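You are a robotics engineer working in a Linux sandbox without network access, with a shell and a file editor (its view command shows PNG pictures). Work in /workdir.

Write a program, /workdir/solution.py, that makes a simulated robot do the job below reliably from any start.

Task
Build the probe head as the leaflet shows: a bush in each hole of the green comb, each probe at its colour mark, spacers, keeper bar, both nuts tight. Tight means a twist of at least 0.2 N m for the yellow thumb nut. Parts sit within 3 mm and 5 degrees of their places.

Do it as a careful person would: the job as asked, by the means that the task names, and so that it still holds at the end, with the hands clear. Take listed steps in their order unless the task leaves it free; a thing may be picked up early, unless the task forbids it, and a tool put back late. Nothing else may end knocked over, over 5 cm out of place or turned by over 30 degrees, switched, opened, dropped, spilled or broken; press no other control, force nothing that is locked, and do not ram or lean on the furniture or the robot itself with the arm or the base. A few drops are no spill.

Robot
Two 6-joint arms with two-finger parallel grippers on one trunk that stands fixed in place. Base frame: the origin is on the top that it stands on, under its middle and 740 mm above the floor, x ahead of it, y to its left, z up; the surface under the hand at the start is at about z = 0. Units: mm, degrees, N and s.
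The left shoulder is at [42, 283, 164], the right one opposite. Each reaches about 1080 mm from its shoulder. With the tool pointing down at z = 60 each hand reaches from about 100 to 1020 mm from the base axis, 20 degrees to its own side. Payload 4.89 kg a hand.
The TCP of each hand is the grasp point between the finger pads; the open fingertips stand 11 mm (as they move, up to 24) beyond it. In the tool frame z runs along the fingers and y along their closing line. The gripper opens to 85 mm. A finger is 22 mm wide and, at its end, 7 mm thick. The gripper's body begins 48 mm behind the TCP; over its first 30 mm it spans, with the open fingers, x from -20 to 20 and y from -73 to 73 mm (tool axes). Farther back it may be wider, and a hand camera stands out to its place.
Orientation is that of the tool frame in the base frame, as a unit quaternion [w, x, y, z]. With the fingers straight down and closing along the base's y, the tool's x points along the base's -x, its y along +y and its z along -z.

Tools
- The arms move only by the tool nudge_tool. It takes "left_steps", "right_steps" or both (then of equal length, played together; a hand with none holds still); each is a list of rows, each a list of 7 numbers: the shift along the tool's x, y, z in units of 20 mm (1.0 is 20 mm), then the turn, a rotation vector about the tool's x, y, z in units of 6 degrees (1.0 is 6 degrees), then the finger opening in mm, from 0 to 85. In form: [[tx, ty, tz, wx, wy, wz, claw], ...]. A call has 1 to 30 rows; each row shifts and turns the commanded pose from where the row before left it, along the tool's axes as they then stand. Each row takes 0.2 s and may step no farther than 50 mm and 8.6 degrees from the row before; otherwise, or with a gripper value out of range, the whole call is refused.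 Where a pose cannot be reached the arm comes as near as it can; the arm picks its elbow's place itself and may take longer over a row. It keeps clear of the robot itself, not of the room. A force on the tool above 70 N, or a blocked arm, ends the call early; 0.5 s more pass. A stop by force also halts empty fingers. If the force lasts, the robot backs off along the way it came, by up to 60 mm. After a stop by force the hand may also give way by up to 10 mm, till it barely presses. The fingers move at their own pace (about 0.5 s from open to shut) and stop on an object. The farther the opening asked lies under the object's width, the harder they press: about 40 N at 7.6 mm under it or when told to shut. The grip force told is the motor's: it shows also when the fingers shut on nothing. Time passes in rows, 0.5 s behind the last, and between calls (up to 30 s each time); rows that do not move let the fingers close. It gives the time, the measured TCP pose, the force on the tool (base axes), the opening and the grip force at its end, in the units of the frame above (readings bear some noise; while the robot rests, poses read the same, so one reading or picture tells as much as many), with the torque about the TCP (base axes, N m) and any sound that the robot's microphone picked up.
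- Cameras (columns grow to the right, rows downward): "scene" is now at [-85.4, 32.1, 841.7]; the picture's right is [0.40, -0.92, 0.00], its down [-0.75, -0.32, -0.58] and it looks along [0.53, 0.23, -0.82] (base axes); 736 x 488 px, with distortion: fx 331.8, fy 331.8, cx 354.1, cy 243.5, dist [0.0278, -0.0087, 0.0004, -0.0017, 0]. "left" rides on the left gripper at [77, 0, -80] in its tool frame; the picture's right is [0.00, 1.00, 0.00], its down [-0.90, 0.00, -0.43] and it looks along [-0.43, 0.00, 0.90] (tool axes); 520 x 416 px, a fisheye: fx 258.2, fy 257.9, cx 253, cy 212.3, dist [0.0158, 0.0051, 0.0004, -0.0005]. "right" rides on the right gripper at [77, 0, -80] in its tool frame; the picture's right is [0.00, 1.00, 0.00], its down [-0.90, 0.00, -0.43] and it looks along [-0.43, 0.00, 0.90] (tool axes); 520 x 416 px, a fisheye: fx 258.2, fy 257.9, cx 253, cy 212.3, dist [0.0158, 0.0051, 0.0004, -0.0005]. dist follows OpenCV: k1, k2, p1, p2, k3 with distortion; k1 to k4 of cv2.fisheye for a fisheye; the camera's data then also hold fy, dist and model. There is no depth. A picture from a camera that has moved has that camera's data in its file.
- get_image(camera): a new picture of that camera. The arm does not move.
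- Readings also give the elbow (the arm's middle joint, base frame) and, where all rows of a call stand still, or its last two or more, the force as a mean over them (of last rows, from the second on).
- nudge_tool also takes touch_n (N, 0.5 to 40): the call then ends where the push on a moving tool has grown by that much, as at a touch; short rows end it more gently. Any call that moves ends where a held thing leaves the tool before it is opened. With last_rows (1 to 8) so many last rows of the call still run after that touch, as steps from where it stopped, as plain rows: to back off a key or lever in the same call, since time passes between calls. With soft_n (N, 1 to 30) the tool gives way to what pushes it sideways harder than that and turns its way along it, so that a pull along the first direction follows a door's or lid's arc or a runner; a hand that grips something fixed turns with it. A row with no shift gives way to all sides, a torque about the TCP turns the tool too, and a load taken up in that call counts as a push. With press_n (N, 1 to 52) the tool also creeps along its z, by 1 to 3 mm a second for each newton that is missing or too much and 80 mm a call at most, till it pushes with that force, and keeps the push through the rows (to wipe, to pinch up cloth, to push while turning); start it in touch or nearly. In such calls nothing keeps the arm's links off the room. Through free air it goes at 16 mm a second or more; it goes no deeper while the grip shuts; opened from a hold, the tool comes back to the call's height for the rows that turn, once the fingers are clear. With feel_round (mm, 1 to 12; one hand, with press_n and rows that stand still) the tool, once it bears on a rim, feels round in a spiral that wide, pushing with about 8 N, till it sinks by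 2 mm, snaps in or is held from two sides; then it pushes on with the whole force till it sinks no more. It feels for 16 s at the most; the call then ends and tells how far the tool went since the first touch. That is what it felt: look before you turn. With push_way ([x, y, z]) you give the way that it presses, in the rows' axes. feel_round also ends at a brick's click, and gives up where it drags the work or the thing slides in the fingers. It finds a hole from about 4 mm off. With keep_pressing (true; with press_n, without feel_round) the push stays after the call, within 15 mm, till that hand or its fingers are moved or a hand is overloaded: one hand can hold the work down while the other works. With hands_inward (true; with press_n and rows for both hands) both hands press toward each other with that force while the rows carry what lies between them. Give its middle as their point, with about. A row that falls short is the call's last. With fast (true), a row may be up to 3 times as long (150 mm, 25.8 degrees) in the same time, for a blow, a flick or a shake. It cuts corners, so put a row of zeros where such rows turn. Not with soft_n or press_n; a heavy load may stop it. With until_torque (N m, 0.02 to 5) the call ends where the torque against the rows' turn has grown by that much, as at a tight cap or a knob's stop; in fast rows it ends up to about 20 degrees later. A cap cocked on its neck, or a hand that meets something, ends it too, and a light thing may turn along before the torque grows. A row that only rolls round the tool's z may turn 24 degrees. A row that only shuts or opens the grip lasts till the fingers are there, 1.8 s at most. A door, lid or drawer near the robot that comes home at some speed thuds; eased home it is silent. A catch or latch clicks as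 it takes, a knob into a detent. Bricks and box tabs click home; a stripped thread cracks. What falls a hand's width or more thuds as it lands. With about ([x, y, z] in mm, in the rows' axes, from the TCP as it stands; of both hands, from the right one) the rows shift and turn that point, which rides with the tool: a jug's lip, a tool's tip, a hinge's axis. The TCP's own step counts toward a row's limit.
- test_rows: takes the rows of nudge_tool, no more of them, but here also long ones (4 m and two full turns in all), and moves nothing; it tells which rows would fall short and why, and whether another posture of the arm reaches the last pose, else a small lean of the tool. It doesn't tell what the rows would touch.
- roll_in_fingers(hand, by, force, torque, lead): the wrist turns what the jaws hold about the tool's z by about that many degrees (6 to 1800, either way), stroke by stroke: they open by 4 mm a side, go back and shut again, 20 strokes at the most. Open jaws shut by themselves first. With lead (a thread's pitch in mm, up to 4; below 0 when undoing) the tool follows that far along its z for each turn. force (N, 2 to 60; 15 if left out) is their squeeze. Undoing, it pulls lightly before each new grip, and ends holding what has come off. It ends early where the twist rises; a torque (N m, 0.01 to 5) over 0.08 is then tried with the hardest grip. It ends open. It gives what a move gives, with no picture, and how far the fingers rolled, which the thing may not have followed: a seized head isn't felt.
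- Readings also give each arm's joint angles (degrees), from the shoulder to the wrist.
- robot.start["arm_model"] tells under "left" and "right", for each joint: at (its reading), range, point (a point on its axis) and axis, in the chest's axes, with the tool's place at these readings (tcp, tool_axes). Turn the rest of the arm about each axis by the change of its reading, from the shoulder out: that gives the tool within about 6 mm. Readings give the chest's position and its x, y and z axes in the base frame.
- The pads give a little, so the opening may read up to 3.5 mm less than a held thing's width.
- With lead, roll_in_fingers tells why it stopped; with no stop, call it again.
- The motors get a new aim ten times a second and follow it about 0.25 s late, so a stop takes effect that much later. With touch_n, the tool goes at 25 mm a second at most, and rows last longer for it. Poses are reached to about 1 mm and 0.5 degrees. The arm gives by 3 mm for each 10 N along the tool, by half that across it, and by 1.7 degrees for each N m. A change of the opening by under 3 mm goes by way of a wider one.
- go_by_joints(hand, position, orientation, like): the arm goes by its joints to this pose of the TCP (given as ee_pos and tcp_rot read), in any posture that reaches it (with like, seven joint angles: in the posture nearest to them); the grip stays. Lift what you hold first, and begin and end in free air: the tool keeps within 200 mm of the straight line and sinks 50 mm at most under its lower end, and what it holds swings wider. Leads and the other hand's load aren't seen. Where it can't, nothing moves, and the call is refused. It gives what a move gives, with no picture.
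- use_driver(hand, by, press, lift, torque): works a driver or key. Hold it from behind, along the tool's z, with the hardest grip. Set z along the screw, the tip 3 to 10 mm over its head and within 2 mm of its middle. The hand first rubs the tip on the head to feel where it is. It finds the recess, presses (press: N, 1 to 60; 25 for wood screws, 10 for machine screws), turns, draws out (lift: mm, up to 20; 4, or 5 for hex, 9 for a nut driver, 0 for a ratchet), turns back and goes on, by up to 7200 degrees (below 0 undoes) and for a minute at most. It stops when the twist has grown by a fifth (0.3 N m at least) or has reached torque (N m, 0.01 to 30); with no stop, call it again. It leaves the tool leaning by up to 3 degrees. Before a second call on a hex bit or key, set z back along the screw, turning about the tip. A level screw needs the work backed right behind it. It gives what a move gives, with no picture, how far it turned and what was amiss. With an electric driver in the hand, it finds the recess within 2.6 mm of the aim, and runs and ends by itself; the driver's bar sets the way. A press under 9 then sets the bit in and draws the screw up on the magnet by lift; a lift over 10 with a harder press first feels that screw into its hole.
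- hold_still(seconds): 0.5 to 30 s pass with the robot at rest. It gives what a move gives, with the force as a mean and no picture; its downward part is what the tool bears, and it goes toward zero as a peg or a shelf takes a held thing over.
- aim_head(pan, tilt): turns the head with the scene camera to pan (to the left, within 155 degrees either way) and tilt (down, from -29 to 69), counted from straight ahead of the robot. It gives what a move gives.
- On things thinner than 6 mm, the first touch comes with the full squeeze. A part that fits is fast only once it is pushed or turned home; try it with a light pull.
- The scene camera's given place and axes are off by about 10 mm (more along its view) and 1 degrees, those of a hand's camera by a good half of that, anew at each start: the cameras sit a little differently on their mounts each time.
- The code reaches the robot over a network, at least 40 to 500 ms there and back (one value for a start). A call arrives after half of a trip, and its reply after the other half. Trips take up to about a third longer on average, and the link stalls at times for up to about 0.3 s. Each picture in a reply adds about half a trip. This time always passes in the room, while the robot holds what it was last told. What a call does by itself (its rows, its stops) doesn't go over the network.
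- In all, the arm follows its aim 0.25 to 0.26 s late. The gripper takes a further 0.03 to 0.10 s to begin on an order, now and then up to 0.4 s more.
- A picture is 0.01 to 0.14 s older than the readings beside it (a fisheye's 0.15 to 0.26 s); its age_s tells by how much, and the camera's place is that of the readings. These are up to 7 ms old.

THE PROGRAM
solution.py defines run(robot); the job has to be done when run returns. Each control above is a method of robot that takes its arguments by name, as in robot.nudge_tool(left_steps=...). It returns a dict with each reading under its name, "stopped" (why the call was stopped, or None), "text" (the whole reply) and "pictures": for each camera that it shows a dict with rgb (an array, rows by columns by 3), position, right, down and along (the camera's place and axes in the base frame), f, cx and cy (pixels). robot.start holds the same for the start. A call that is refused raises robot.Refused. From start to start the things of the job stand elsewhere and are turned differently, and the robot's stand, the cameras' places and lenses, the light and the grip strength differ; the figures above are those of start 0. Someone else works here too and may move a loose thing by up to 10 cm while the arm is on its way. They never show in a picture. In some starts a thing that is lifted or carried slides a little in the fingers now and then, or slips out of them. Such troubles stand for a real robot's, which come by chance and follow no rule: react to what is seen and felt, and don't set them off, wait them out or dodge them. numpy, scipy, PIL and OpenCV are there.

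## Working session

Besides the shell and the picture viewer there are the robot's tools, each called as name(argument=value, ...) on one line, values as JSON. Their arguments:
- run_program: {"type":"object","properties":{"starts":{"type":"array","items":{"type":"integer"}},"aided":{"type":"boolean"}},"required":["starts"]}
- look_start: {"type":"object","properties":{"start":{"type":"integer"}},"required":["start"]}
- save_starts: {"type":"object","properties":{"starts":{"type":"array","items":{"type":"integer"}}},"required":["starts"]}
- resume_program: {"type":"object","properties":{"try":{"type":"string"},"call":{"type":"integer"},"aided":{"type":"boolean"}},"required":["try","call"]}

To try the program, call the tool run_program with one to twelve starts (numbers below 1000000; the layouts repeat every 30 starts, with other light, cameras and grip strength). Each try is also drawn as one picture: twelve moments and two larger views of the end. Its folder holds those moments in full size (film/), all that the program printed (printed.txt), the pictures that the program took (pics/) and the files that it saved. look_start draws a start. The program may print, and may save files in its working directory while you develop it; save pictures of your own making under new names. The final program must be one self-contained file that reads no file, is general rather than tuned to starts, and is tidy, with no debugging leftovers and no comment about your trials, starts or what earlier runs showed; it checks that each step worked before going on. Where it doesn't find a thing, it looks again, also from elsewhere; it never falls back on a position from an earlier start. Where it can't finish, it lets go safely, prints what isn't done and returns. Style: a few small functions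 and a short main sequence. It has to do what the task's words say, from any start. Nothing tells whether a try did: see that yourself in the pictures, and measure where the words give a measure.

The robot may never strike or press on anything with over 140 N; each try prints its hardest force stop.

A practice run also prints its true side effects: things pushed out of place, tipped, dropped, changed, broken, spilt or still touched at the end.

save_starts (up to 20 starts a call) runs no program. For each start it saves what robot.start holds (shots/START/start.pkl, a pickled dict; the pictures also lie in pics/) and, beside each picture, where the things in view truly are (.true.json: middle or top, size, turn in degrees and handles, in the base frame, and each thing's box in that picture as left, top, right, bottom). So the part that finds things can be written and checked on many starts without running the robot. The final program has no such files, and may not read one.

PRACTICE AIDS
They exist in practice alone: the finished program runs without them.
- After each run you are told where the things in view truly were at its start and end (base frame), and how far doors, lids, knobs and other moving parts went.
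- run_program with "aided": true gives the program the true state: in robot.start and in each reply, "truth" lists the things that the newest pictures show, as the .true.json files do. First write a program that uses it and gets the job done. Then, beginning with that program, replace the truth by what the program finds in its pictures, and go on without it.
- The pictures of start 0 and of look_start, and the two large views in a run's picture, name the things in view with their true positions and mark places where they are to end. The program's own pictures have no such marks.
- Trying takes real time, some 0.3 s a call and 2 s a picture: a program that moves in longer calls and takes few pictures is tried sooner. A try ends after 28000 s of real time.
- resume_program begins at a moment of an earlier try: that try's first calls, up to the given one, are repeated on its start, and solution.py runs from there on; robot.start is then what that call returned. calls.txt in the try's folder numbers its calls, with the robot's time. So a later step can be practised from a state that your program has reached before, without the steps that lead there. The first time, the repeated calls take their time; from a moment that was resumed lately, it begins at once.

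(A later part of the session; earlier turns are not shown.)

```bash
cd /workdir; cat dev/p4_arm.py dev/p5_bench.py
```

```text
# ---------------------------------------------------------------- arms

TRAVEL_HEIGHT = 185
SHOULDER_HEIGHT, UPPER_ARM, FOREARM = 164, 425, 392


class Arm:
    """Moves one hand from its measured pose along arcs round its own base."""

    def __init__(self, robot, name):
        self.robot, self.name, self.side = robot, name, 1 if name == "left" else -1
        self.base = np.array(robot.start["arm_model"][name]["point"][0][:2], float)
        self.mount, self.level, self.grey = np.eye(4), 0, None
        self.opening, self.held, self.parked = 85, None, False
        self.read(robot.start)

    def read(self, reply):
        w, x, y, z = reply[self.name + "_tcp_rot"]
        turn = Rotation.from_quat((x, y, z, w)).as_rotvec(degrees=True)
        self.pose = raised(frame(reply[self.name + "_ee_pos"], turn), self.level)
        self.width, self.load = reply[self.name + "_grip_width"], -reply[self.name + "_force"][2]
        if self.held and self.width < 3:
            name, self.held = self.held.kind.name, None
            raise Mishap(f"the {name} slipped out of the fingers")
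        return reply

    @property
    def foot(self):
        """Height of the held part's foot."""
        return (self.pose @ self.held.pose)[2, 3]

    def reach(self, point):
        return norm(point[..., :2] - self.base, axis=-1)

    def heading(self, point):
        """Direction of the arm's plane when its wrist is over this point."""
        return bearing(point[:2] - self.base) + self.side * np.degrees(np.arcsin(min(1, 134 / self.reach(point))))

    def joints(self, tool):
        """The middles of the wrist's three housings and of the elbow, and the angle of the last joint."""
        centre = tool[:3, 3] - 242 * tool[:3, 2]
        ahead, across = (np.append(along(self.heading(centre) + turn), 0) for turn in (0, 90))
        out = unit(np.cross(tool[:3, 2], across))
        knuckle, shoulder = centre - 100 * out, np.append(self.base, SHOULDER_HEIGHT)
        span = (knuckle - shoulder) @ ahead, (knuckle - shoulder)[2]
        bend = np.arccos(np.clip((UPPER_ARM ** 2 + norm(span) ** 2 - FOREARM ** 2) / (2 * UPPER_ARM * norm(span)), -1, 1))
        elbow = shoulder + UPPER_ARM * along(bearing(span) + np.degrees(bend)) @ (ahead, (0, 0, 1))
        return np.array([centre, knuckle, knuckle + self.side * 127 * across, elbow]), bearing(-out @ tool[:3, :2])

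    def shoulder(self, tool):
        return Thing(SHOULDER, flat(*self.base, self.heading(self.joints(tool)[0][0]) - 90 * self.side))

    def effort(self, tool):
        """How awkward the pose is for the arm; infinite if it is plainly beyond it."""
        housings, roll = self.joints(tool)
        radius = self.reach(housings[0])
        if abs(roll) > 165 or not 225 < radius < 940:
            return np.inf
        return abs(attitude(tool)[1]) + abs(roll) / 10 + max(0, 270 - radius, radius - 860) / 3

    def leg(self, start, end, radii):
        """Stops from start to end: up, across at a distance from the base that lies between the radii, and down."""
        def way_up(pose):
            lifted = raised(pose, min(60, height - pose[2, 3]))
            shifted = frame((*unit(pose[:2, 3] - self.base) * (np.clip(self.reach(pose[:3, 3]), *radii)
                                                               - self.reach(pose[:3, 3])), 0)) @ lifted
            return [lifted, shifted, raised(shifted, height - shifted[2, 3])]

        height = max(TRAVEL_HEIGHT, start[2, 3], end[2, 3])
        return [*way_up(start), *way_up(end)[::-1], end]

    def path(self, stops, pace=45):
        """Poses, one for each row, that lead from stop to stop without winding the wrist past its end."""
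        def polar(tool):
            yaw, pitch = attitude(tool)
            heading = self.heading(self.joints(tool)[0][0])
            return np.array([self.reach(tool[:3, 3]), bearing(tool[:2, 3] - self.base), tool[2, 3],
                             heading + wrap(yaw - heading), pitch])

        poses = [stops[0]]
        for a, b in itertools.pairwise(map(polar, stops)):
            length = norm(((b - a)[0], np.radians((b - a)[1]) * max(a[0], b[0]), (b - a)[2]))
            count = int(max(length / pace, norm((b - a)[3:]) / 7.5) + 0.999)
            for radius, angle, z, yaw, pitch in np.linspace(a, b, count + 1)[1:]:
                poses.append(tool_pose((*(self.base + radius * along(angle)), z), yaw, pitch))
        return poses

    def rows(self, poses):
        steps = [inv(a) @ b for a, b in itertools.pairwise(poses)]
        return [np.r_[s[:3, 3] / 20, Rotation.from_matrix(s[:3, :3]).as_rotvec(degrees=True) / 6,
                      self.opening].tolist() for s in steps]

    def rest(self, count):
        return [[0, 0, 0, 0, 0, 0, self.opening]] * count

    def can_follow(self, poses):
        poses = [poses[i] for i in np.unique(np.linspace(0, len(poses) - 1, 31).round().astype(int))]
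        return "fall short" not in self.robot.test_rows(**{self.name + "_steps": self.rows(poses)})["text"]

    def play(self, rows, **options):
        """Runs the rows; tells whether they all ran in full."""
        self.parked = False
        for index in range(0, len(rows), 30):
            reply = self.read(self.robot.nudge_tool(**{self.name + "_steps": rows[index:index + 30]}, **options))
            if reply["stopped"] or "out of reach" in reply["text"]:
                return False
        return True

    def move(self, *targets, pace=45):
        if not self.play(self.rows(self.path([self.pose, *targets], pace)) + self.rest(2)):
            raise Mishap(f"the {self.name} hand was stopped on its way")

    def feel(self, target, pace, force=4):
        """Moves gently; tells whether it got there without a touch."""
        return self.play(self.rows(self.path([self.pose, target], pace)) + self.rest(1), touch_n=force)

    def grip(self, opening):
        self.opening = float(opening)
        self.held = None if opening else self.held
        self.play(self.rest(1))

    def look(self):
        view = View(self.robot.get_image(camera=self.name)["pictures"][self.name], self)
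        self.pose = view.tool
        return view

# ---------------------------------------------------------------- the bench, and ways to hold its parts

WITHIN_REACH = ((0, -480), (520, 480))
SIDES = {"left": ((-150, 330), (150, 790)), "right": ((-340, -230), (80, 190))}
WIDER_SIDES = {"left": ((-380, 180), (150, 850)), "right": ((-380, -300), (90, 420))}
ROOM = 13


def inside(point, area):
    return (point[:2] > area[0]).all() and (point[:2] < area[1]).all()


def camera_over(arm, point, height, turn=0):
    """Tool poses that put the camera straight over the point."""
    heading = arm.heading(point) + turn
    tools = [tool_pose((*point[:2], height), heading + yaw, pitch) @ frame(-CAMERA[:3, 3])
             for yaw in (0, 40, -40, 80, -80) for pitch in (-7, -30)]
    return sorted(tools, key=lambda tool: arm.effort(tool) + abs(wrap(attitude(tool)[0] - heading)) / 3)


def pinch(pitch, depth):
    """The point of the pads (tool frame) that is depth above the fingers' lowest corner and well inside them."""
    sin, cos = abs(np.sin(np.radians(pitch))), np.cos(np.radians(pitch))
    inward = min(11, depth / (2 * sin + 1e-9))
    return np.array([np.sign(pitch) * (11 - inward), 0, fingertip(0) - (depth - inward * sin) / cos])


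class Grasp:
    """A way to hold a part: the fingers close level on a point of it, which lies at the pinch of the pads."""

    def __init__(self, part, point, width, yaw, pitch, pinch):
        self.part, self.width, self.offset = part, width, abs(point[0])
        self.tool = tool_pose((part.pose @ (*point, 1))[:3], yaw, pitch) @ frame(-pinch)

    def follow(self, part):
        self.part, self.tool = part, part.pose @ inv(self.part.pose) @ self.tool

    def held(self, tool):
        """The part in the tool frame, once the fingers have closed on it at this pose."""
        local = inv(tool) @ self.part.pose
        pose = frame(local[:3, 3] * (1, 0, 1), (0, bearing((local[2, 2], local[0, 2])), 0))
        return Thing(self.part.kind.shape, pose, self.part.kind)


def grasps(part):
    kind, axis, pitches = part.kind, part.pose[:3, 2], range(-60, 41, 10)
    if kind is BAR:
        return [Grasp(part, (x, 0, kind.grip), kind.width, bearing(part.pose[:, 0]) + turn, pitch, pinch(pitch, 4.5))
                for x in (0, -36, 36, -72, 72) for turn in (0, 180) for pitch in pitches]
    yaws = [yaw for yaw in bearing(axis) + np.arange(0, 360, 15) if abs(axis[:2] @ along(yaw + 90)) < 0.1]
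    if axis[2] < -0.7 and kind.shank:
        return [Grasp(part, (0, 0, 9), kind.foot_width, yaw, pitch, pinch(pitch - 90, 6)) for yaw in yaws for pitch in (30, 40)]
    ends = [part] if kind.shank or axis[2] > 0.7 else [part, part.at(part.pose @ frame((0, 0, kind.length), (0, 180, 0)))]
    depth = min(7, kind.grip - kind.shank - 2 if axis[2] > 0.7 else kind.width / 2 - 3)
    return [Grasp(end, (0, 0, kind.grip), kind.width, yaw, pitch, pinch(pitch, depth))
            for end in ends for yaw in yaws for pitch in pitches]


class Bench:
    """What has been seen on the bench."""

    def __init__(self):
        self.comb, self.racks, self.parts = None, {}, []

    @property
    def things(self):
        return [thing for thing in (self.comb, *self.racks.values(), *self.parts) if thing]

    def area(self, corners):
        """An area given from the probe rack, as far as it lies in front of the robot."""
        return np.maximum(self.racks[PROBE_RACK].pose[:2, 3] + corners, (0, -np.inf))

    def is_clear(self, arm, tool, opening, held=None):
        """Whether hand, wrist, elbow and shoulder keep off everything at this pose."""
        hand, housings = apply(raised(tool, 2), hand_skin(round(opening))), arm.joints(tool)[0]
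        if hand[:, 2].min() < 3.4 or housings[:, 2].min() < 70:
            return False
        low = hand[hand[:, 2] < 110]
        for thing in self.things:
            points = hand if thing.shape is PROBE_RACK else low
            if thing.gap(points).min(initial=99) < 3.4 or thing.gap(housings).min() < 64:
                return False
        shoulder, studs = arm.shoulder(tool), self.comb and apply(self.comb.pose, np.array([(x, 0, 160) for x in STUDS]))
        if self.comb and shoulder.gap(studs).min() < min(10, arm.shoulder(arm.pose).gap(studs).min() - 2):
            return False
        return not held or shoulder.gap(apply(tool, held.skin(20))).min() > 10

    def is_free(self, arm, stops, opening, held):
        """Whether the way through the stops is clear, once it has left the spot where it starts."""
        def is_blocked(tool):
            return not self.is_clear(arm, tool, opening, held) or bool(held) and any(
                thing.gap(apply(tool, held.skin(20))).min() < 5 for thing in self.things)

        onward = itertools.dropwhile(is_blocked, arm.path(stops))
        return next(onward, None) is not None and not any(map(is_blocked, onward))

    def route(self, arm, stops, opening=85, held=None):
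        """Targets that take the arm to each stop in turn, to the last one with the held part; None if there is no way."""
        targets = [arm.pose]
        for stop in stops:
            legs = (arm.leg(targets[-1], stop, radii) for radii in ((0, 999), (0, 480), (440, 999), (440, 440), (0, 360)))
            leg = first(legs, lambda leg: self.is_free(arm, leg[:-1], opening, held if stop is stops[-1] else None))
            if leg is None:
                return None
            targets += leg
        return targets[1:] if arm.can_follow(arm.path(targets)) else None

    def route_to_any(self, arm, tools, opening=85, held=None):
        """The route to the first of the poses that the arm can get to, or None."""
        return first((self.route(arm, [tool], opening, held) for tool in tools
                      if arm.effort(tool) < np.inf and self.is_clear(arm, tool, opening, held)), bool)

    def placings(self, arm, held, goal, opening, seating):
        """Clear tool poses that bring the held part to the goal, turned any way round, best first."""
        goal = min(goal, goal @ flat(0, 0, 180), key=lambda pose: (pose @ inv(held.pose))[2, 2])
        turns = (0, 180) if held.kind is BAR else range(0, 360, 15)
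        tools = [(frame(goal[:3, 3]) @ flat(0, 0, turn) @ frame(-goal[:3, 3]) @ goal @ inv(held.pose), turn) for turn in turns]
        low, high = (-70, 45) if not seating else (-3, 3) if held.kind is NUT else (-70, 25)
        for tool, turn in sorted(tools, key=lambda way: arm.effort(way[0]) + 40 * seating * abs(along(way[1])[1])):
            if tool[2, 2] < 0 and low < attitude(tool)[1] < high and arm.effort(tool) < np.inf:
                short = goal[2, 3] + held.kind.shank + 2 - apply(tool, hand_skin(round(opening)))[:, 2].min()
                if self.is_clear(arm, raised(tool, seating * np.clip(short, 0, 14)), opening, held):
                    yield tool

    def plan(self, arm, part, goals, seating):
        """The easiest grasp by which the arm can take the part to one of the goals, and that goal; or None."""
        tests = 0
        for grasp in sorted(grasps(part), key=lambda grasp: arm.effort(grasp.tool) + 0.7 * grasp.offset):
            held, opening = grasp.held(grasp.tool), grasp.width + ROOM
            if tests > 30 or arm.effort(grasp.tool) == np.inf:
                return None
            if self.is_clear(arm, grasp.tool, opening):
                ways = ((goal, tool) for goal in goals
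                        for tool in itertools.islice(self.placings(arm, held, goal, opening, seating), 2))
                for goal, tool in itertools.islice(ways, 3):
                    tests += 1
                    if self.route(arm, [grasp.tool, tool], opening, held):
                        return grasp, goal

    def free_places(self, arm, part):
        """Poses on the open bench in which to put the part down for a better grip: upright ones, then lying ones."""
        spots = np.array([(x, y, 4) for x in range(110, 470, 20) for y in range(-400, 720, 20)], float)
        room = np.min([thing.gap(spots) for thing in self.things if thing is not part], axis=0) - part.kind.length / 2
        merit = np.where((room > 20) & (np.abs(arm.reach(spots) - 470) < 170),
                         3 * room.clip(None, 80) - norm(spots - part.middle, axis=1), -np.inf)
        spots = [spots[i] for i in np.argsort(-merit)[:18:3] if merit[i] > -np.inf]
        ways = part.kind.standing(0)[:1] + part.kind.lying(0)[:1] if part.kind is not BAR else [part.at(np.eye(4))]
        return [[flat(*spot[:2]) @ way.pose for spot in spots] for way in ways]

    def suits(self, pose, left, right, slack=0):
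        """Whether both arms can work on a comb at this pose."""
        line = apply(pose, np.array([(x, 0, 0) for x in STUDS + HOLES]))
        return min(left.reach(line[:2]).min() - 250, left.reach(line[2:]).min() - 275, line[:, 0].min() - 90,
                   right.reach(line).min() - 280, 870 - right.reach(line).max()) > -slack

    def comb_places(self, left, right):
        """Poses that suit both arms and that the comb can be carried to, nearest first."""
        skin, start = COMB.skin(15), self.comb.pose
        moves = np.array(list(itertools.product(range(-160, 161, 10), range(-160, 161, 10), range(-60, 61, 10))))

        def moved(move):
            return flat(*move[:2]) @ start @ flat(0, 0, move[2])

        def gap(pose, things):
            return min((thing.gap(apply(pose, skin)).min() for thing in things), default=99)

        for elbow_room in (35, 15):
            for move in moves[np.argsort(norm(moves[:, :2], axis=1) + 1.5 * np.abs(moves[:, 2]))]:
                if (self.suits(moved(move), left, right, -5) and gap(moved(move), self.racks.values()) > 12
                        and gap(moved(move), self.parts) > elbow_room
                        and all(gap(raised(moved(move * share), 12), self.things[1:]) > 3 for share in (0.25, 0.5, 0.75))):
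                    yield moved(move)
```

```bash
cd /workdir; cat dev/p6_job.py; cat dev/tail.py dev/build.sh dev/only.py dev/pr.sh
```

```text
# ---------------------------------------------------------------- the job

THREAD_LEAD, NUT_TORQUE = 1.25, 0.35


class Job:
    """The steps of the work; one arm works at a time while the other is parked."""

    def __init__(self, robot):
        self.robot, self.bench = robot, Bench()
        self.left, self.right = Arm(robot, "left"), Arm(robot, "right")
        self.arm, self.origin = self.right, None
        self.built, self.tight, self.tried, self.has_surveyed = [], [], [], []

    def go(self, tool):
        targets = self.bench.route(self.arm, [tool], self.arm.opening or self.arm.width, self.arm.held)
        if not targets:
            raise Mishap(f"the {self.arm.name} hand finds no clear way")
        self.arm.move(*targets)

    def view_from(self, tools):
        """A picture from the first of the poses that can be reached, in a list; none if there is no such pose."""
        arm = self.arm
        if not arm.held and arm.opening < 85:
            arm.move(raised(arm.pose, np.clip(TRAVEL_HEIGHT - arm.pose[2, 3], 0, 60)))
            arm.opening = 85
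        targets = self.bench.route_to_any(arm, tools, arm.opening or arm.width, arm.held)
        if not targets:
            return []
        arm.move(*targets)
        view = arm.look()
        return [view.mask(arm.held.at(view.tool @ arm.held.pose)) if arm.held else view]

    def view_over(self, point, turn=0):
        """A picture from close over a point of the comb, in a list."""
        return self.view_from(tool_pose((*point[:2], 190), self.arm.heading(point) + turn + more, pitch)
                              for pitch in (0, -20) for more in (0, 30, -30))

    def parking_route(self, arm):
        places = ((560, 152), (430, 110), (400, 65)) if arm is self.left else ((360, 3), (350, 12), (400, 20))
        points = [arm.base + radius * along(angle) for radius, angle in places]
        return self.bench.route_to_any(arm, [tool_pose((*point, 310), arm.heading(point)) for point in points], arm.width)

    def park(self, arm):
        if not arm.parked:
            targets = self.parking_route(arm)
            if not targets:
                raise Mishap(f"the {arm.name} arm cannot get out of the way")
            arm.move(*targets)
            arm.parked = True

    def use(self, arm):
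        """Parks the other arm, and measures this one's camera against the comb if that is still to do."""
        self.park(self.left if arm is self.right else self.right)
        self.arm, views = arm, []
        for spread in (0, 20, -20) if arm.grey is None else ():
            x, y = self.bench.comb.pose[:2, 3]
            for turn, pitch in ((-70, 0), (-25, 15), (0, -35), (30, -10), (70, 0)):
                yaw = arm.heading(np.array([x, y])) + turn + spread
                views += self.view_from(tool_pose((x, y, 165), yaw + more, pitch * share)
                                        for share in (1, 0.5, -1) for more in (0, 25, -25))
            comb = calibrate(arm, self.bench.comb, views)
            if comb:
                arm.grey = np.median(np.vstack([view.image[view.open == 1] for view in views]), axis=0)
                self.bench.comb, self.comb_views = comb, views
                return
            self.find_comb(views[-5:])
        if arm.grey is None:
            raise GiveUp(f"the {arm.name} camera cannot make out the comb")

    def find_comb(self, views):
        """Brings the comb's pose up to date from the views; tells whether they show it."""
        old = self.bench.comb
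        comb = follow(old, views, LEVEL, 5) if old and views else None
        if views and not (comb and comb.score > 0.3):
            comb = find_flat(Thing(old.shape if old else COMB, np.eye(4)), views, WITHIN_REACH)
            if comb and old and comb.pose[:, 0] @ old.pose[:, 0] < 0:
                comb = fit(comb.at(comb.pose @ flat(0, 0, 180)), views, LEVEL)
        self.bench.comb = comb or old
        return bool(comb)

    def overview(self):
        """First, rough sight of the comb and the probe rack, and the choice of the arm that starts."""
        bench = self.bench
        for x, y, yaw in ((330, 20, 100), (320, -140, 20), (300, 80, 60), (260, -20, 130), (250, -220, 40), (340, -60, -30)):
            views = self.view_from(tool_pose((x, y, z), yaw, 10) for z in (280, 240))
            if views and not bench.comb:
                self.find_comb(views)
            if views and not bench.racks and (rack := find_flat(Thing(PROBE_RACK, np.eye(4)), views, WITHIN_REACH)):
                bench.racks[PROBE_RACK] = rack
            if bench.comb and bench.racks:
                break
        else:
            raise GiveUp(f"the {'probe rack' if bench.comb else 'comb'} is nowhere to be seen")
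        self.park(self.right)
        over_comb = tool_pose((*bench.comb.pose[:2, 3], 165), self.left.heading(bench.comb.pose[:3, 3]))
        self.use(self.left if bench.route(self.left, [over_comb]) or not self.parking_route(self.left) else self.right)

    def read_leaflet(self):
        """The parts and their places along the comb in the leaflet's order, each probe at the mark of its colour."""
        comb = self.bench.comb
        for pose in (comb.pose, comb.pose @ flat(0, 0, 180)):
            red = [colour(apply(pose, border(x, MARK_Y, COMB_TOP, 4, 2.5)[:, :3]), self.comb_views)[0] > 0.25 for x in HOLES]
            if sum(red) == 3:
                self.bench.comb = fit(comb.at(pose), self.comb_views, LEVEL)
                wrong = [(BLACK_PROBE if is_red else RED_PROBE, x) for is_red, x in zip(red, HOLES)]
                return [(kind, x) for kind in PLACES for x in PLACES[kind] if (kind, x) not in wrong]
        raise GiveUp("the colour marks cannot be read")

    def survey(self, area, kinds, lap=0):
        """Looks an area over for parts of these kinds; later laps look from other sides and on top of things too."""
        bench, views = self.bench, []
        corner, size = np.array(area[0]), np.subtract(area[1], area[0])
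        columns, rows = ((np.arange(count) + 0.5) / count for count in np.ceil(size / (200, 175)))
        for index, row in enumerate(rows[::self.arm.side]):
            for column in columns[::1 if index % 2 else -1]:
                views += self.view_from(camera_over(self.arm, corner + size * (column, row), 285, (0, 50, -50)[lap % 3]))
        if not views:
            return
        self.find_comb(views)
        for shape in RACKED:
            if shape not in bench.racks or inside(bench.racks[shape].middle, area):
                rack = find_flat(Thing(shape, np.eye(4)), views, area)
                bench.racks.update({shape: rack} if rack else {})
        seated = [kind.seated(rack.pose @ flat(x, y, 0, shape.solids[0, 3] - kind.shank))
                  for shape, rack in bench.racks.items() for kind in RACKED[shape] for x, y in SOCKETS]
        bars = [find_flat(Thing(BAR.shape, flat(0, 0, 0, z), BAR), views, area) for z in (18, 0) if BAR in kinds]
        bars = sorted(filter(None, bars), key=lambda bar: -bar.score)[:1]
        bench.parts = bars + [part for part in bench.parts if not (part.kind in kinds and inside(part.middle, area))]
        fixtures = [thing for thing in bench.things if thing.kind in (None, BAR)]
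        found = find_parts(Survey(views, *area), seated, kinds, fixtures, (0, 8, 16, 38, 56) if lap > 1 else (0, 8))
        bench.parts += [part for part in found if inside(part.middle, area) and stands_apart(part, bench.parts)]

    def make_room(self):
        """Carries the comb a little way if it stands too near an arm's base to be worked on."""
        bench, arm = self.bench, self.arm
        for _ in range(5):
            if bench.suits(bench.comb.pose, self.left, self.right, 8):
                return
            self.survey(bench.comb.pose[:2, 3] + ((-170, -260), (230, 260)), (BUSH, SPACER, NUT, BAR))
            start = bench.comb.pose
            tools = sorted((tool_pose((*start[:2, 3], 64), bearing(start[:, 0]) + turn, pitch) for turn in (0, 180)
                            for pitch in (0, -15, -30)), key=arm.effort)
            ways = ((tool, goal @ inv(start) @ tool) for goal in bench.comb_places(self.left, self.right) for tool in tools)
            way = first(ways, lambda way: bench.is_clear(arm, way[0], 66) and bench.route(arm, way, 66), 60)
            if way:
                self.carry_comb(*way)

    def carry_comb(self, tool, goal):
        arm, comb = self.arm, self.bench.comb
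        arm.opening = 66
        self.go(raised(tool, 50))
        if not self.find_comb([arm.look()]) or norm((self.bench.comb.pose - comb.pose)[:3, 3]) > 5:
            return
        if arm.feel(tool, 5, 6):
            arm.grip(0)
            if 40 < arm.width < 47:
                arm.move(raised(tool, 16), pace=4)
                if arm.play(arm.rows(arm.path([arm.pose, raised(goal, arm.pose[2, 3] - tool[2, 3])], 10))):
                    arm.feel(raised(goal, 2), 3, 15)
                while arm.load > 8 and arm.pose[2, 3] > tool[2, 3] - 6:
                    arm.move(raised(arm.pose, -3), pace=1)
                self.bench.comb = comb.at(flat(*arm.pose[:2, 3], bearing((arm.pose @ inv(tool) @ comb.pose)[:, 0])))
            arm.grip(66)
        arm.move(raised(arm.pose, 100))
        self.find_comb([arm.look()])

    def look_closely(self, part, views):
        """The part as the views show it now; a mishap if it is not there."""
        axes, turns = flat(0, 0, bearing(part.pose[:3, 2])), (0,) if abs(part.pose[2, 2]) > 0.7 else range(-15, 16, 5)
        give = (3, 3, 0.3, 0, 0, 0) if part.is_upright else (3, 3, 1, 0, 2, 8)
        if part.kind is BAR:
            give, turns = (3, 3, 1, 0, 0, 3), (-2, 0, 2)
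        seen = follow(part, views, give, 7, turns, axes)
        if seen.score < 0.3 or part.kind.tints and not has_its_colour(seen, views):
            raise Mishap(f"the {part.kind.name} is not where it was seen")
        return seen

    def pick(self, grasp):
        arm = self.arm
        arm.opening = grasp.width + ROOM
        self.go(raised(grasp.tool, 40))
        views = [arm.look()]
        grasp.follow(self.look_closely(grasp.part, views))
        if norm((grasp.tool - arm.pose)[:2, 3]) > 2:
            arm.move(raised(grasp.tool, 30))
        if not arm.feel(grasp.tool, 5):
            raise Mishap(f"the fingers met something beside the {grasp.part.kind.name}")
        grasp.follow(self.look_closely(grasp.part, views + [arm.look()]))
        if norm((grasp.tool - arm.pose)[:3, 3]) > 0.6:
            arm.feel(grasp.tool, 2)
        held, self.origin = grasp.held(arm.pose), grasp.part.pose
        arm.grip(0)
        if not -4 < arm.width - grasp.width < 1.5:
            arm.grip(grasp.width + ROOM)
            raise Mishap(f"the fingers did not close on the {held.kind.name}")
        arm.held = held
        arm.move(raised(arm.pose, held.kind.shank + 10), pace=12)

    def look_at_held(self):
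        """Brings the held part's pose up to date, as it may have slid down in the fingers; gives the view."""
        arm, slides = self.arm, np.arange(0, 12, 0.5)
        view = arm.look()
        held = arm.held.at(view.tool @ arm.held.pose)
        slide = slides[(score(held, [view], np.outer(slides, (0, 0, -1))) - slides / 100).argmax()]
        give = (0.5, 0.5, 1, 0.1, 1, 0.3) if held.kind is BAR else (0, 0.5, 0.3, 0, 0, 0)
        held = fit(held.at(raised(held.pose, -slide)), [view], give, (2, 2), flat(0, 0, attitude(view.tool)[0]))
        arm.held = held.at(inv(view.tool) @ held.pose, held.score)
        return view.mask(held)

    def put_down(self, goal):
        arm, opening = self.arm, self.arm.width + ROOM
        tool = first(self.bench.placings(arm, arm.held, goal, opening, False),
                     lambda tool: self.bench.route(arm, [tool], arm.width, arm.held), 8)
        if tool is None:
            raise Mishap(f"there is no way to put the {arm.held.kind.name} down")
        goal, part = tool @ arm.held.pose, arm.held
        self.go(raised(tool, 15 + part.kind.shank))
        self.look_at_held()
        if arm.feel(raised(goal @ inv(arm.held.pose), 4), 5):
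            arm.feel(raised(arm.pose, -8), 1, 2)
        arm.grip(opening)
        arm.move(raised(arm.pose, 30), pace=10)
        self.bench.parts.append(part.at(goal, 0.9))

    def best_bet(self, kind, arms):
        """The most promising part of a kind and the arm to take it, after the measure of that promise; or None."""
        def promise(part, arm):
            tries = sum(1 + (other is arm) for other, place in self.tried if norm(part.middle - place) < 8)
            return part.score - 0.04 * tries - 0.06 * arms.index(arm)

        bets = [(promise(part, arm), part, arm) for part in self.bench.parts if part.kind is kind
                for arm in arms if arm.reach(part.middle) < 950]
        return max(bets, key=lambda bet: bet[0], default=None)

    def find(self, kind, lap):
        """Settles on a part and gets an arm ready for it; from the first lap on, it looks anew all over."""
        arms = (self.left, self.right) if kind in (BUSH, BAR) else (self.right, self.left)
        for arm in arms:
            if arm not in self.has_surveyed:
                self.use(arm)
                self.survey(self.bench.area(SIDES[arm.name]), (BUSH, BAR) if arm is self.left else (SPACER, NUT))
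                self.has_surveyed.append(arm)
            if lap:
                self.use(arm)
                self.survey(self.bench.area(WIDER_SIDES[arm.name]), (kind,), lap)
            bet = self.best_bet(kind, arms)
            if bet and bet[0] > 0.3:
                break
        if not bet:
            raise Mishap(f"no {kind.name} is in sight")
        _, part, arm = bet
        self.tried.append((arm, part.middle))
        self.use(arm)
        return part

    def fetch(self, part, seat):
        """Takes a part up in a grip that will do for its seat; where there is none, puts it down better instead."""
        bench, arm = self.bench, self.arm
        if not part.is_upright:
            views = self.view_from(camera_over(arm, part.middle, 200))
            part.pose = self.look_closely(part, views).pose if views else part.pose
        direct = bench.plan(arm, part, [seat], True)
        plan = direct or first((bench.plan(arm, part, goals, False) for goals in bench.free_places(arm, part)), bool)
        if not plan:
            raise Mishap(f"the {arm.name} hand cannot get at the {part.kind.name}")
        bench.parts = [other for other in bench.parts if other is not part]
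        self.pick(plan[0])
        if not direct:
            self.put_down(plan[1])

    def aim(self, seat, height):
        """Steers the held part's foot by sight to this height, over its seat (given in the comb's frame)."""
        arm = self.arm
        for _ in range(4):
            if not self.find_comb([self.look_at_held()]) and not self.find_comb(self.view_over(self.bench.comb.middle)):
                raise Mishap("the comb is not where it was seen")
            tool = raised(self.bench.comb.pose @ seat, height - seat[2, 3]) @ inv(arm.held.pose)
            error = apply(tool, arm.held.skin(20)) - apply(arm.pose, arm.held.skin(20))
            miss, drop = norm(error[:, :2], axis=1).max(), abs(error[:, 2].mean())
            if miss > 4:
                self.go(raised(tool, 10))
            if miss > 0.3 or drop > 3:
                arm.feel(tool, 4)
            if miss < 1 and drop < 3:
                return

    def insert(self, x):
        """Brings the held part into or onto its seat and lets go of it."""
        bench, arm, kind = self.bench, self.arm, self.arm.held.kind
        ways = bench.placings(arm, arm.held, bench.comb.pose @ flat(x, 0, 0, kind.seat), arm.width + ROOM, True)
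        tool = first(ways, lambda tool: bench.route(arm, [tool], arm.width, arm.held), 8)
        if tool is None:
            raise Mishap(f"the {kind.name} cannot be brought to its seat as it is held")
        seat = flat(x, 0, bearing((inv(bench.comb.pose) @ tool @ arm.held.pose)[:, 0]), kind.seat)
        self.go(raised(tool, kind.mouth - kind.seat + 15))
        self.aim(seat, kind.mouth + 4)
        arm.feel(raised(arm.pose, kind.mouth - 7 - arm.foot), 1.5, 3)
        if arm.foot > kind.mouth - (1.5 if kind is NUT else 2.5):
            arm.play(arm.rest(5), press_n=7, feel_round=3, push_way=(-arm.pose[2, :3]).tolist())
        if arm.foot > kind.mouth - (1.5 if kind is NUT else 2.5):
            arm.move(raised(arm.pose, 10))
            raise Mishap(f"the {kind.name} did not go in")
        if kind is NUT:
            self.screw_down(x, arm.foot - kind.seat)
        else:
            arm.feel(raised(arm.pose, kind.seat + 0.3 - arm.foot), 4, 5)
        arm.grip(arm.width + ROOM if arm.held else arm.opening)

    def screw_down(self, x, height):
        """Turns the nut between the fingers, which stands this high over its seat, until it is tight."""
        arm = self.arm
        arm.held, arm.opening, lowest = None, NUT.width + ROOM, arm.pose[2, 3] - height - 2
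        for _ in range(4):
            turn = np.clip(360 * (arm.pose[2, 3] - lowest) / THREAD_LEAD, 90, 1800)
            reply = arm.read(self.robot.roll_in_fingers(hand=arm.name, by=turn, lead=THREAD_LEAD, torque=NUT_TORQUE))
            if "rose to the torque" in (reply["stopped"] or ""):
                return self.tight.append(x)

    def screw_again(self, x, height):
        """Goes back to a nut on its stud that is not home and tight; one that has jammed is first turned back."""
        arm, nut = self.arm, self.bench.comb.pose @ flat(x, 0, 0, NUT.seat + height)
        tool = tool_pose(nut[:3, 3], arm.heading(nut[:3, 3])) @ frame((0, 0, -NUT.grip - pinch(0, 6)[2]))
        arm.opening = NUT.width + ROOM
        self.go(raised(tool, 20))
        if not arm.feel(tool, 4):
            raise Mishap("the fingers met something beside the nut")
        if x in self.tight:
            self.tight.remove(x)
            arm.read(self.robot.roll_in_fingers(hand=arm.name, by=-540, lead=-THREAD_LEAD, force=40))
        self.screw_down(x, height + arm.pose[2, 3] - tool[2, 3])

    def inspect(self, kind, x):
        """Draws the hand back and tells how far over its seat a part of this kind shows; None if there is none."""
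        arm, views, heights = self.arm, [], np.arange(-2, kind.mouth - kind.seat + 2, 0.5)
        arm.move(raised(arm.pose, 35), pace=12)
        for turn in (None, 70, -70):
            seat = self.bench.comb.pose @ flat(x, 0, 0, kind.seat)
            if turn:
                views += self.view_over(seat[:3, 3], turn)
            elif norm((arm.pose - seat)[:2, 3]) < 80:
                views.append(arm.look())
            if views and self.find_comb(views):
                part = kind.seated(self.bench.comb.pose @ flat(x, 0, 0, kind.seat))
                height = heights[score(part, views, np.outer(heights, (0, 0, 1))).argmax()]
                part = fit(part.at(raised(part.pose, height)), views, (0.5, 0.5, 1, 0, 0, 0), (2, 2))
                is_there = part.score > 0.3 and (kind is BAR or has_its_colour(part, views))
                if is_there and (part.pose[2, 3] < kind.seat + 2.5 or turn == -70):
                    return part.pose[2, 3] - kind.seat

    def add(self, kind, x):
        """Fits one part of this kind at the place x along the comb, looking afresh after each mishap."""
        bench, troubles, laps, is_fresh = self.bench, 0, 0, True
        for _ in range(16):
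            try:
                if self.arm.held and troubles % 3 == 2:
                    self.put_down(self.origin)
                height = None if self.arm.held or is_fresh else self.inspect(kind, x)
                if height is not None and height < 3 and (kind is not NUT or x in self.tight):
                    self.built.append((kind, x))
                    bench.comb.shape = bench.comb.shape.plus(kind.head, x, kind.seat)
                    return
                is_fresh, seat = False, bench.comb.pose @ flat(x, 0, 0, kind.seat)
                if height is not None and kind is NUT:
                    self.screw_again(x, height)
                    continue
                if height is not None:
                    self.fetch(kind.seated(raised(seat, height)), seat)
                elif not self.arm.held:
                    lap, laps = troubles * (troubles > laps), troubles
                    self.fetch(self.find(kind, lap), seat)
                if self.arm.held:
                    self.insert(x)
                else:
                    is_fresh = True
            except Mishap as mishap:
                print(f"Trying again: {mishap}.")
                troubles += 1
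        raise GiveUp(f"the {kind.name} could not be fitted")

    def leave(self):
        for arm in (self.arm, self.left, self.right):
            self.park(arm)


def run(robot):
    job = Job(robot)
    try:
        job.overview()
        steps = job.read_leaflet()
        job.make_room()
        for kind, x in steps:
            job.add(kind, x)
        print("The probe head is built.")
    except (GiveUp, Mishap, robot.Refused) as trouble:
        print(f"Not done: {trouble}.")
    job.leave()


# ================================================================ development wrapper
import pickle as _pickle, time as _time, traceback as _tb
np.set_printoptions(precision=1, suppress=True, linewidth=200)
_LOG = []; TAG = []; SPY = [None]; STEPS = []; _EV = []
class _Spy:
    def __init__(s, robot):
        s._r = robot; s.start = robot.start; s.Refused = robot.Refused; s.n = 0; s.t = 0
        _LOG.append(('start', {}, s.strip(robot.start)))
    def strip(s, rep):
        out = dict(rep)
        if out.get('pictures'):
            out['pictures'] = {k: {**v, 'rgb': cv2.imencode('.png', v['rgb'])[1]} for k, v in out['pictures'].items()}
        return out
    def __getattr__(s, name):
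        def call(**kw):
            rep = getattr(s._r, name)(**kw); s.n += 1; s.t = rep.get('time', s.t)
            _LOG.append((name, dict(kw, tag='/'.join(TAG)), s.strip(rep)))
            known = ('time', 'left_', 'right_', 'chest', 'head pan', 'left joints', 'right joints', 'hardest press', 'stops so')
            more = ' | '.join(l for l in rep['text'].split('\n') if not l.startswith(known))
            a = kw.get('hand') or ('left' if 'left_steps' in kw else 'right')
            if name == 'test_rows' and 'fall short' in more and TAG[-1:] != ['survey']: print('   #%d test %s: %s' % (s.n, TAG[-1:], more[:150]))
            if name not in ('get_image', 'test_rows') and (more or norm(rep[a + '_force']) > 5):
                more = more.replace("the force on the tool changed by as much as was asked; the commanded pose now lies on the row's line, as far along as the tool got", 'TOUCH')
                print('   #%d %.0fs' % (s.n, s.t), TAG[-1:], name[:5], 'z %.1f' % rep[a + '_ee_pos'][2], np.array(rep[a + '_force']), more[:400])
            return rep
        return call
def dbg(*a): print('#%d %.0fs' % (SPY[0].n, SPY[0].t), *a)
def _p(t):
    if t is None: return 'None'
    return '%s%s t%.0f s%.2f' % (t.kind.name + ' ' if t.kind else '', t.pose[:3, 3], np.degrees(np.arccos(np.clip(t.pose[2, 2], -1, 1))), t.score)
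def _t(T): return '%s yaw %.0f p %.1f' % (T[:3, 3], wrap(attitude(T)[0]), attitude(T)[1])
def _h(h): return 'held %s r %s s%.2f' % (h.pose[:3, 3], Rotation.from_matrix(inv(frame(turn=(0, 180, 0)))[:3, :3] @ h.pose[:3, :3]).as_rotvec(degrees=True), h.score)
def _state(job):
    b = job.bench; d = lambda t: t and (t.kind.name if t.kind else None, t.pose.copy(), t.score)
    return dict(comb=d(b.comb), parts=[d(p) for p in b.parts], racks={'probe' if k is PROBE_RACK else 'bush': d(v) for k, v in b.racks.items()},
                built=[(k.name, x) for k, x in job.built], tight=list(job.tight), surveyed=[a.name for a in job.has_surveyed], steps=[(k.name, x) for k, x in STEPS], arm=job.arm.name,
                arms={a.name: (a.mount, a.level, a.grey, d(a.held), a.opening, a.parked) for a in (job.left, job.right)})
def _trace(name, before=None, after=None):
    f = getattr(Job, name)
    def g(self, *a, **k):
        TAG.append(name); t = _time.process_time(); _EV.append((SPY[0].n, name, 'in', _state(self)))
        try:
            if before: dbg(name, before(self, *a, **k))
            r = f(self, *a, **k)
            if after: dbg(name, after(self, r, *a, **k), '(%.0f cpu)' % (_time.process_time() - t) if _time.process_time() - t > 5 else '')
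            return r
        finally: TAG.pop(); _EV.append((SPY[0].n, name, 'out', _state(self)))
    setattr(Job, name, g)
_trace('overview', None, lambda s, r: (s.arm.name, _p(s.bench.comb), round(bearing(s.bench.comb.pose[:, 0])), _p(s.bench.racks.get(PROBE_RACK))))
_trace('use'); _trace('park')
_trace('survey', None, lambda s, r, *a: ' '.join('%s%s%d(%d,%d)' % (p.kind.name[:2], '' if p.is_upright else 'T%d_' % np.degrees(np.arccos(p.pose[2, 2])), 100 * p.score, *p.middle[:2]) for p in s.bench.parts if p.kind in a[1] or not a[2:] and p.kind in (RED_PROBE, BLACK_PROBE) and SPACER in a[1]))
_trace('carry_comb', lambda s, a, b: (_t(a), _t(b)), lambda s, r, *a: (_p(s.bench.comb), round(bearing(s.bench.comb.pose[:, 0]))))
_trace('add', lambda s, k, x: '=========== %s %d' % (k.name, x))
_trace('look_closely', None, lambda s, r, p, v: 'd %s s%.2f' % ((r.pose - p.pose)[:3, 3], r.score))
_trace('pick', lambda s, g: (s.arm.name, _p(g.part), _t(g.tool)), lambda s, r, g: (_h(s.arm.held), s.arm.width))
_trace('look_at_held', None, lambda s, r: _h(s.arm.held))
_trace('aim', None, lambda s, r, *a: (_t(s.arm.pose), _p(s.bench.comb)))
_trace('put_down', lambda s, g: g[:3, 3]); _trace('insert'); _trace('screw_down', None, lambda s, r, *a: (_t(s.arm.pose), s.tight)); _trace('screw_again', lambda s, *a: a); _trace('fetch')
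_trace('inspect', None, lambda s, r, *a: r and round(r, 1))
_rl = Job.read_leaflet
def _steps(s):
    steps = _rl(s); STEPS[:] = ONLY(s, steps) if 'ONLY' in globals() else steps
    return list(STEPS)
Job.read_leaflet = _steps
def _restore(robot):
    """Dev only: the job as it stood in an earlier try."""
    import base64, zlib
    model, st = _pickle.loads(zlib.decompress(base64.b64decode(STATE))); robot.start = dict(robot.start, arm_model=model); _LOG[0][2]['arm_model'] = model
    K = {k.name: k for k in PLACES}; job = Job(robot); b = job.bench; sh = COMB
    for k, x in st['built']: sh = sh.plus(K[k].head, x, K[k].seat); job.built.append((K[k], x))
    R = {'probe': PROBE_RACK, 'bush': BUSH_RACK}
    b.comb = Thing(sh, st['comb'][1]); b.racks = {R[k]: Thing(R[k], v[1]) for k, v in st['racks'].items()}
    b.parts = [Thing(K[k].shape, p, K[k], sc) for k, p, sc in st['parts']]
    for a in (job.left, job.right):
        a.mount, a.level, a.grey, h, a.opening, a.parked = st['arms'][a.name]; a.read(robot.start); a.held = h and Thing(K[h[0]].shape, h[1], K[h[0]])
    job.arm = getattr(job, st['arm']); job.has_surveyed = [getattr(job, n) for n in st.get('surveyed', ('left', 'right'))]
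    job.tight = st.get('tight', []); STEPS[:] = [(K[k], x) for k, x in st.get('steps', ()) if (k, x) not in st['built']]
    return job
_run = run
def run(robot):
    SPY[0] = _Spy(robot); t = _time.process_time()
    try: RESUME(_restore(SPY[0])) if 'STATE' in globals() else _run(SPY[0])
    except Exception: print(_tb.format_exc())
    finally:
        _pickle.dump(_LOG, open('log.pkl', 'wb')); _pickle.dump(_EV, open('events.pkl', 'wb'))
        dbg('cpu %.0f' % (_time.process_time() - t)); print('.' * 1600)
#!/bin/bash
cd /workdir/dev; cat p[0-9]_*.py $@ > ../solution.py; python -m pyflakes ../solution.py 2>/dev/null; python -c "exec(open('../solution.py').read())"; wc -l ../solution.py
def ONLY(job, steps):
    return [s for s in steps if s[0] in (SPACER, BAR, NUT)]
#!/bin/bash
# pr.sh run pattern
grep -v '^ *$' $1/printed.txt | grep -v '^\.\.\.\.' | sed -e 's/  */ /g' -e 's/np.float64//g' -e 's/ hand would fall short: row[ ,0-9]*//' | cut -c1-${2:-170}
```

```bash
cd /workdir; cat dev/off.py; for s in 10 12 15; do echo "=== $s"; dev/pr.sh runs/011_start$s 190 | grep -v -e "test \[" -e "look_" | grep -B14 -A6 -m1 "Trying again"; done
```

```text
import pickle,time,sys,glob
for f in sorted(glob.glob('/workdir/dev/p[0-9]_*.py')): exec(compile(open(f).read(),f,'exec'))
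np.set_printoptions(precision=2,suppress=True,linewidth=200)
def load(run):
    log=pickle.load(open(f'/workdir/runs/{run}/log.pkl','rb'))
    class R: start=log[0][2]
    arms={n:Arm(R,n) for n in('left','right')}; views=[]
    for i,(name,kw,rep) in enumerate(log):
        if 'left_ee_pos' in rep:
            for a in arms.values(): a.read(rep)
        if name=='get_image':
            a=arms[kw['camera']]; p=dict(rep['pictures'][a.name]); p['rgb']=cv2.imdecode(p['rgb'],1)
            v=View(p,a); v.tag=kw['tag']; v.truth=rep.get('truth'); v.rgb=p['rgb']; v.n=i; v.width=a.width; views.append(v)
    return arms,views,log
def draw(v,things=(),sc=2,box=None,mask=False,dots=True):
    im=cv2.resize(v.rgb[...,::-1],None,fx=sc,fy=sc,interpolation=cv2.INTER_CUBIC)
    if mask: im[cv2.resize(v.open,None,fx=sc,fy=sc)<0.5,2]=160
    for t in things:
        for u in v.project(v.outline(t)[0]): cv2.circle(im,tuple(np.clip(np.round((u+.5)*sc-.5),-9999,9999).astype(int)),1 if sc>2.5 else 0,(255,0,255),-1)
    if box is not None:
        c=((v.project(np.array([box[0]],float))[0]+.5)*sc).astype(int); h=int(box[1]*sc); im=cv2.getRectSubPix(im,(2*h,2*h),(float(c[0]),float(c[1])))
    return im[::-1,::-1].copy()
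def mont(ims,cols,out='/tmp/a.png',labels=None):
    ims=list(ims)
    for im,l in zip(ims,labels or []): cv2.putText(im,str(l),(3,12),0,0.42,(0,255,255),1)
    while len(ims)%cols: ims.append(np.zeros_like(ims[0]))
    cv2.imwrite(out,np.vstack([np.hstack(ims[i:i+cols]) for i in range(0,len(ims),cols)]))
def loadc(s,run='007'):
    arms,views,log=load(f'{run}_start{s}'); M=pickle.load(open('/workdir/dev/mounts.pkl','rb'))
    for n in arms:
        if (s,n) in M: arms[n].mount,arms[n].level=M[s,n]
    for v in views: v.mask()
    for a in arms.values():
        vs=[v for v in views if v.tag=='calib' and v.arm is a]
        if vs: a.grey=np.median(np.vstack([v.image[v.open==1] for v in vs]),axis=0)
    return arms,views,log
def tcomb(truth):
    tr=[t for t in truth if 'comb' in t['name']]
    return Thing(COMB,flat(*tr[0]['centre'][:2],tr[0]['yaw'])) if tr else None

SH={"bush":BUSH,"red contact":RED_PROBE,"black contact":BLACK_PROBE,"spacer":SPACER,"nut":NUT}
def tparts(truth):
    out=[]
    for t in truth:
        k=[k for k in SH if k in t['name'] and 'comb' not in t['name'] and 'board' not in t['name']]
        if k: out.append((SH[k[0]],np.array(t['centre'],float),t['yaw'],t['tilt'],t['name']))
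    return out
def at(kind,mid,yaw=0,tilt=0):
    sh=kind.shape; return Thing(sh,flat(mid[0],mid[1],yaw,mid[2])@frame(turn=(0,tilt,0))@frame((0,0,-sh.solids[:,3].max()/2)),kind)
def ortho(vs,z,x0,x1,y0,y1,sc=1.0,grid=50,origin=(0,0)):
    X,Y=np.meshgrid(np.arange(x1,x0,-1/sc),np.arange(y1,y0,-1/sc),indexing='ij'); P=np.dstack([X+origin[0],Y+origin[1],X*0+z]); tot=0;W=1e-9
    for v in vs:
        uv=v.project(P).astype(np.float32); w=(cv2.remap(v.open,uv,None,1)*unit(v.pose[:3,3]-P)[...,2].clip(0)**4)[...,None]
        tot=tot+cv2.remap(v.rgb[...,::-1].copy(),uv,None,cv2.INTER_CUBIC)*w; W=W+w
    im=(tot/W).astype(np.uint8)
    for x in range(int(np.ceil(x0/grid))*grid,int(x1),grid):
        r=int((x1-x)*sc); im[r:r+1,::4]=(0,255,255); cv2.putText(im,str(x),(0,r),0,0.4,(0,255,255))
    for y in range(int(np.ceil(y0/grid))*grid,int(y1),grid):
        r=int((y1-y)*sc); im[::4,r:r+1]=(0,255,255); cv2.putText(im,str(y),(r,10),0,0.4,(0,255,255))
    return im
KINDS={k.name:k for k in (*ROUND_KINDS,BAR)}
class Run:
    def __init__(s,run):
        s.log=pickle.load(open(f'/workdir/runs/{run}/log.pkl','rb')); s.ev=pickle.load(open(f'/workdir/runs/{run}/events.pkl','rb'))
        class R: start=s.log[0][2]
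        s.R=R; s.pics=[i for i,l in enumerate(s.log) if l[0]=='get_image']
    def state(s,n,before=False):
        if before: return [e for e in s.ev if e[0]<n][-1][3]
        return next((e for e in s.ev if e[0]>=n),s.ev[-1])[3]
    def view(s,n):
        name,kw,rep=s.log[n]; a=Arm(s.R,kw['camera']); a.mount,a.level,a.grey=s.ev[-1][3]['arms'][a.name][:3]
        a.read(next(l[2] for l in s.log[n::-1] if 'left_ee_pos' in l[2]))
        p=dict(rep['pictures'][a.name]); p['rgb']=cv2.imdecode(p['rgb'],1); v=View(p,a); v.rgb=p['rgb']; v.n=n; v.tag=kw['tag']; v.truth=rep.get('truth'); v.width=a.width
        return v
    def comb(s,n):
        st=s.state(n); sh=COMB
        for k,x in s.state(n,True)['built']: sh=sh.plus(KINDS[k].head,x,KINDS[k].seat)
        return Thing(sh,st['comb'][1])
    def held(s,v,before=False):
        h=s.state(v.n,before)['arms'][v.arm.name][3]
        return h and Thing(KINDS[h[0]].shape,v.tool@h[1],KINDS[h[0]])
    def tagged(s,end,a=0,b=1e9): return [n for n in s.pics if s.log[n][1]['tag'].endswith(end) and a<=n<=b]
def shots(s):
    out={}
    for f in glob.glob(f'/workdir/shots/{s}/pics/*.true.json'):
        import json; d=json.load(open(f))
        for t in (d if isinstance(d,list) else d.get('things',d)): out[t['name'],tuple(t['centre'])]=t
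    return list(out.values())
class Mock:
    Refused=RuntimeError
    def __init__(s,start): s.start=start; s.tests=0
    def test_rows(s,**k): s.tests+=1; return {'text':'ok'}
def rebuild(r,n,before=True):
    st=r.state(n,before) if isinstance(n,int) else n; job=Job(Mock(r.R.start)); b=job.bench; sh=COMB
    for k,x in st['built']: sh=sh.plus(KINDS[k].head,x,KINDS[k].seat); job.built.append((KINDS[k],x))
    b.comb=Thing(sh,st['comb'][1]); b.racks={(PROBE_RACK if k=='probe' else BUSH_RACK):Thing(PROBE_RACK if k=='probe' else BUSH_RACK,v[1]) for k,v in st['racks'].items()}
    b.parts=[Thing(KINDS[k].shape,p,KINDS[k],sc) for k,p,sc in st['parts']]
    rep=next(l[2] for l in r.log[n::-1] if 'left_ee_pos' in l[2])
    for a in (job.left,job.right):
        a.mount,a.level,a.grey,h,a.opening,a.parked=st['arms'][a.name]; a.read(rep); a.held=h and Thing(KINDS[h[0]].shape,h[1],KINDS[h[0]])
    job.arm=getattr(job,st['arm']); job.has_surveyed=[job.left,job.right]; return job
=== 10
 #362 491s ['aim'] nudge z 138.4 [ 1.4 -1. 14.3] 
 #364 493s ['aim'] nudge z 138.6 [-0.2 -0.7 9.8] 
#366 494s aim ('[292.3 178.9 138.5] yaw 31 p -0.4', '[246.9 151.8 -0. ] t0 s0.67') 
 #367 495s ['insert'] nudge z 138.5 [-0.1 0.5 2.2] stopped in row 3 (right hand): TOUCH
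 #368 502s ['insert'] nudge z 125.7 [-0.4 0. 1.5] the right tool went since the first touch: [1.7, -2.0, -12.6] | stopped in row 5 (right hand): it sank and bears again, or is held from two 
 #369 503s ['insert'] nudge z 125.7 [-0.4 -1. 1.3] stopped in row 2 (right hand): TOUCH
#372 506s inspect 1.3 
#372 506s add =========== black probe 18
#373 506s pick ('right', 'black probe [ 427.7 -104.8 10.4] t0 s0.38', '[ 427.7 -104.8 80.4] yaw 23 p 0.0')
#381 517s pick ('held [-0.1 0. 69.6] r [ 0. -0. 0.] s0.00', 16.7) 
#390 525s aim ('[231.5 142.2 140. ] yaw 32 p -0.3', '[247. 152.1 -0. ] t0 s0.60') 
 #392 530s ['insert'] nudge z 92.5 [ 0.2 0.8 -0.7] stopped in row 11 (right hand): TOUCH
#395 533s inspect -2.2 
#395 533s add =========== black probe 90
Trying again: no black probe is in sight.
#404 546s inspect None 
#446 582s survey (15 cpu)
#483 638s survey (14 cpu)
Trying again: no black probe is in sight.
#490 664s inspect None 
#535 715s survey (29 cpu)
=== 12
#269 360s add =========== red probe -18
#270 360s pick ('right', 'red probe [ 367.9 -225.8 10.2] t0 s0.39', '[ 367.9 -225.8 80.2] yaw 11 p 0.0')
#278 372s pick ('held [-0.5 0. 69.7] r [ 0. -0.3 0. ] s0.00', 16.5) 
#285 380s aim ('[293. 154.1 139.3] yaw -7 p -0.2', '[275.8 156. -0. ] t0 s0.61') 
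#297 400s inspect None 
#298 400s pick ('right', 'red probe [ 367.9 -105.9 10.1] t0 s0.37', '[ 367.9 -105.9 80.1] yaw 29 p 0.0')
#306 411s pick ('held [ 0.1 -0. 69.4] r [0. 0.1 0. ] s0.00', 17.1) 
 #309 414s ['insert'] nudge z 160.7 [ 0. -1.4 19.4] 
 #311 416s ['aim'] nudge z 137.9 [ 0.7 0.4 14.3] 
#317 421s aim ('[294.4 153.9 144.7] yaw -7 p -0.1', '[275.6 156. -0. ] t0 s0.55') 
 #318 423s ['insert'] nudge z 138.2 [-0.3 -0.6 -0.1] stopped in row 7 (right hand): TOUCH
 #319 424s ['insert'] nudge z 138.2 [1.1 1.1 0.9] stopped in row 3 (right hand): TOUCH
#326 433s inspect 1.4 
#326 433s add =========== red probe 54
Trying again: no red probe is in sight.
#334 443s inspect None 
#376 481s survey (15 cpu)
#413 539s survey (12 cpu)
Trying again: no red probe is in sight.
#420 562s inspect None 
#465 612s survey (30 cpu)
=== 15
#252 350s add =========== red probe -18
#253 350s pick ('right', 'red probe [369. 44.7 10.4] t0 s0.41', '[369. 44.7 80.4] yaw 40 p 0.0')
#261 363s pick ('held [-0.8 -0. 69.1] r [ 0. -0.1 0. ] s0.00', 16.9) 
#268 370s aim ('[322.8 279.5 139.7] yaw 60 p -0.1', '[314.7 265.1 0. ] t0 s0.55') 
#280 389s inspect None 
#281 389s pick ('right', 'red probe [368.7 -75.2 10.5] t0 s0.40', '[368.7 -75.2 80.5] yaw 29 p 0.0')
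#289 401s pick ('held [-0.1 -0. 69.9] r [ 0. -0.1 0. ] s0.00', 16.6) 
 #292 405s ['insert'] nudge z 160.4 [-0.1 0.9 18.3] 
#301 412s aim ('[324.1 280.6 141.6] yaw 60 p -0.3', '[314.7 264.9 0. ] t0 s0.53') 
 #302 414s ['insert'] nudge z 140.2 [-0.7 0.2 1.3] stopped in row 4 (right hand): TOUCH
 #303 424s ['insert'] nudge z 118.8 [-0.7 0.3 1. ] the right tool went since the first touch: [0.9, -2.3, -21.1] | stopped in row 5 (right hand): it sank and bears again, or is held from two
 #304 426s ['insert'] nudge z 118.7 [ 0.5 -1. 1.1] stopped in row 3 (right hand): TOUCH
#311 434s inspect 2.0 
#311 434s add =========== red probe 54
Trying again: no red probe is in sight.
#319 444s inspect None 
#369 487s survey (16 cpu)
#406 548s survey (12 cpu)
Trying again: no red probe is in sight.
#413 572s inspect None 
#461 630s survey (30 cpu)
```

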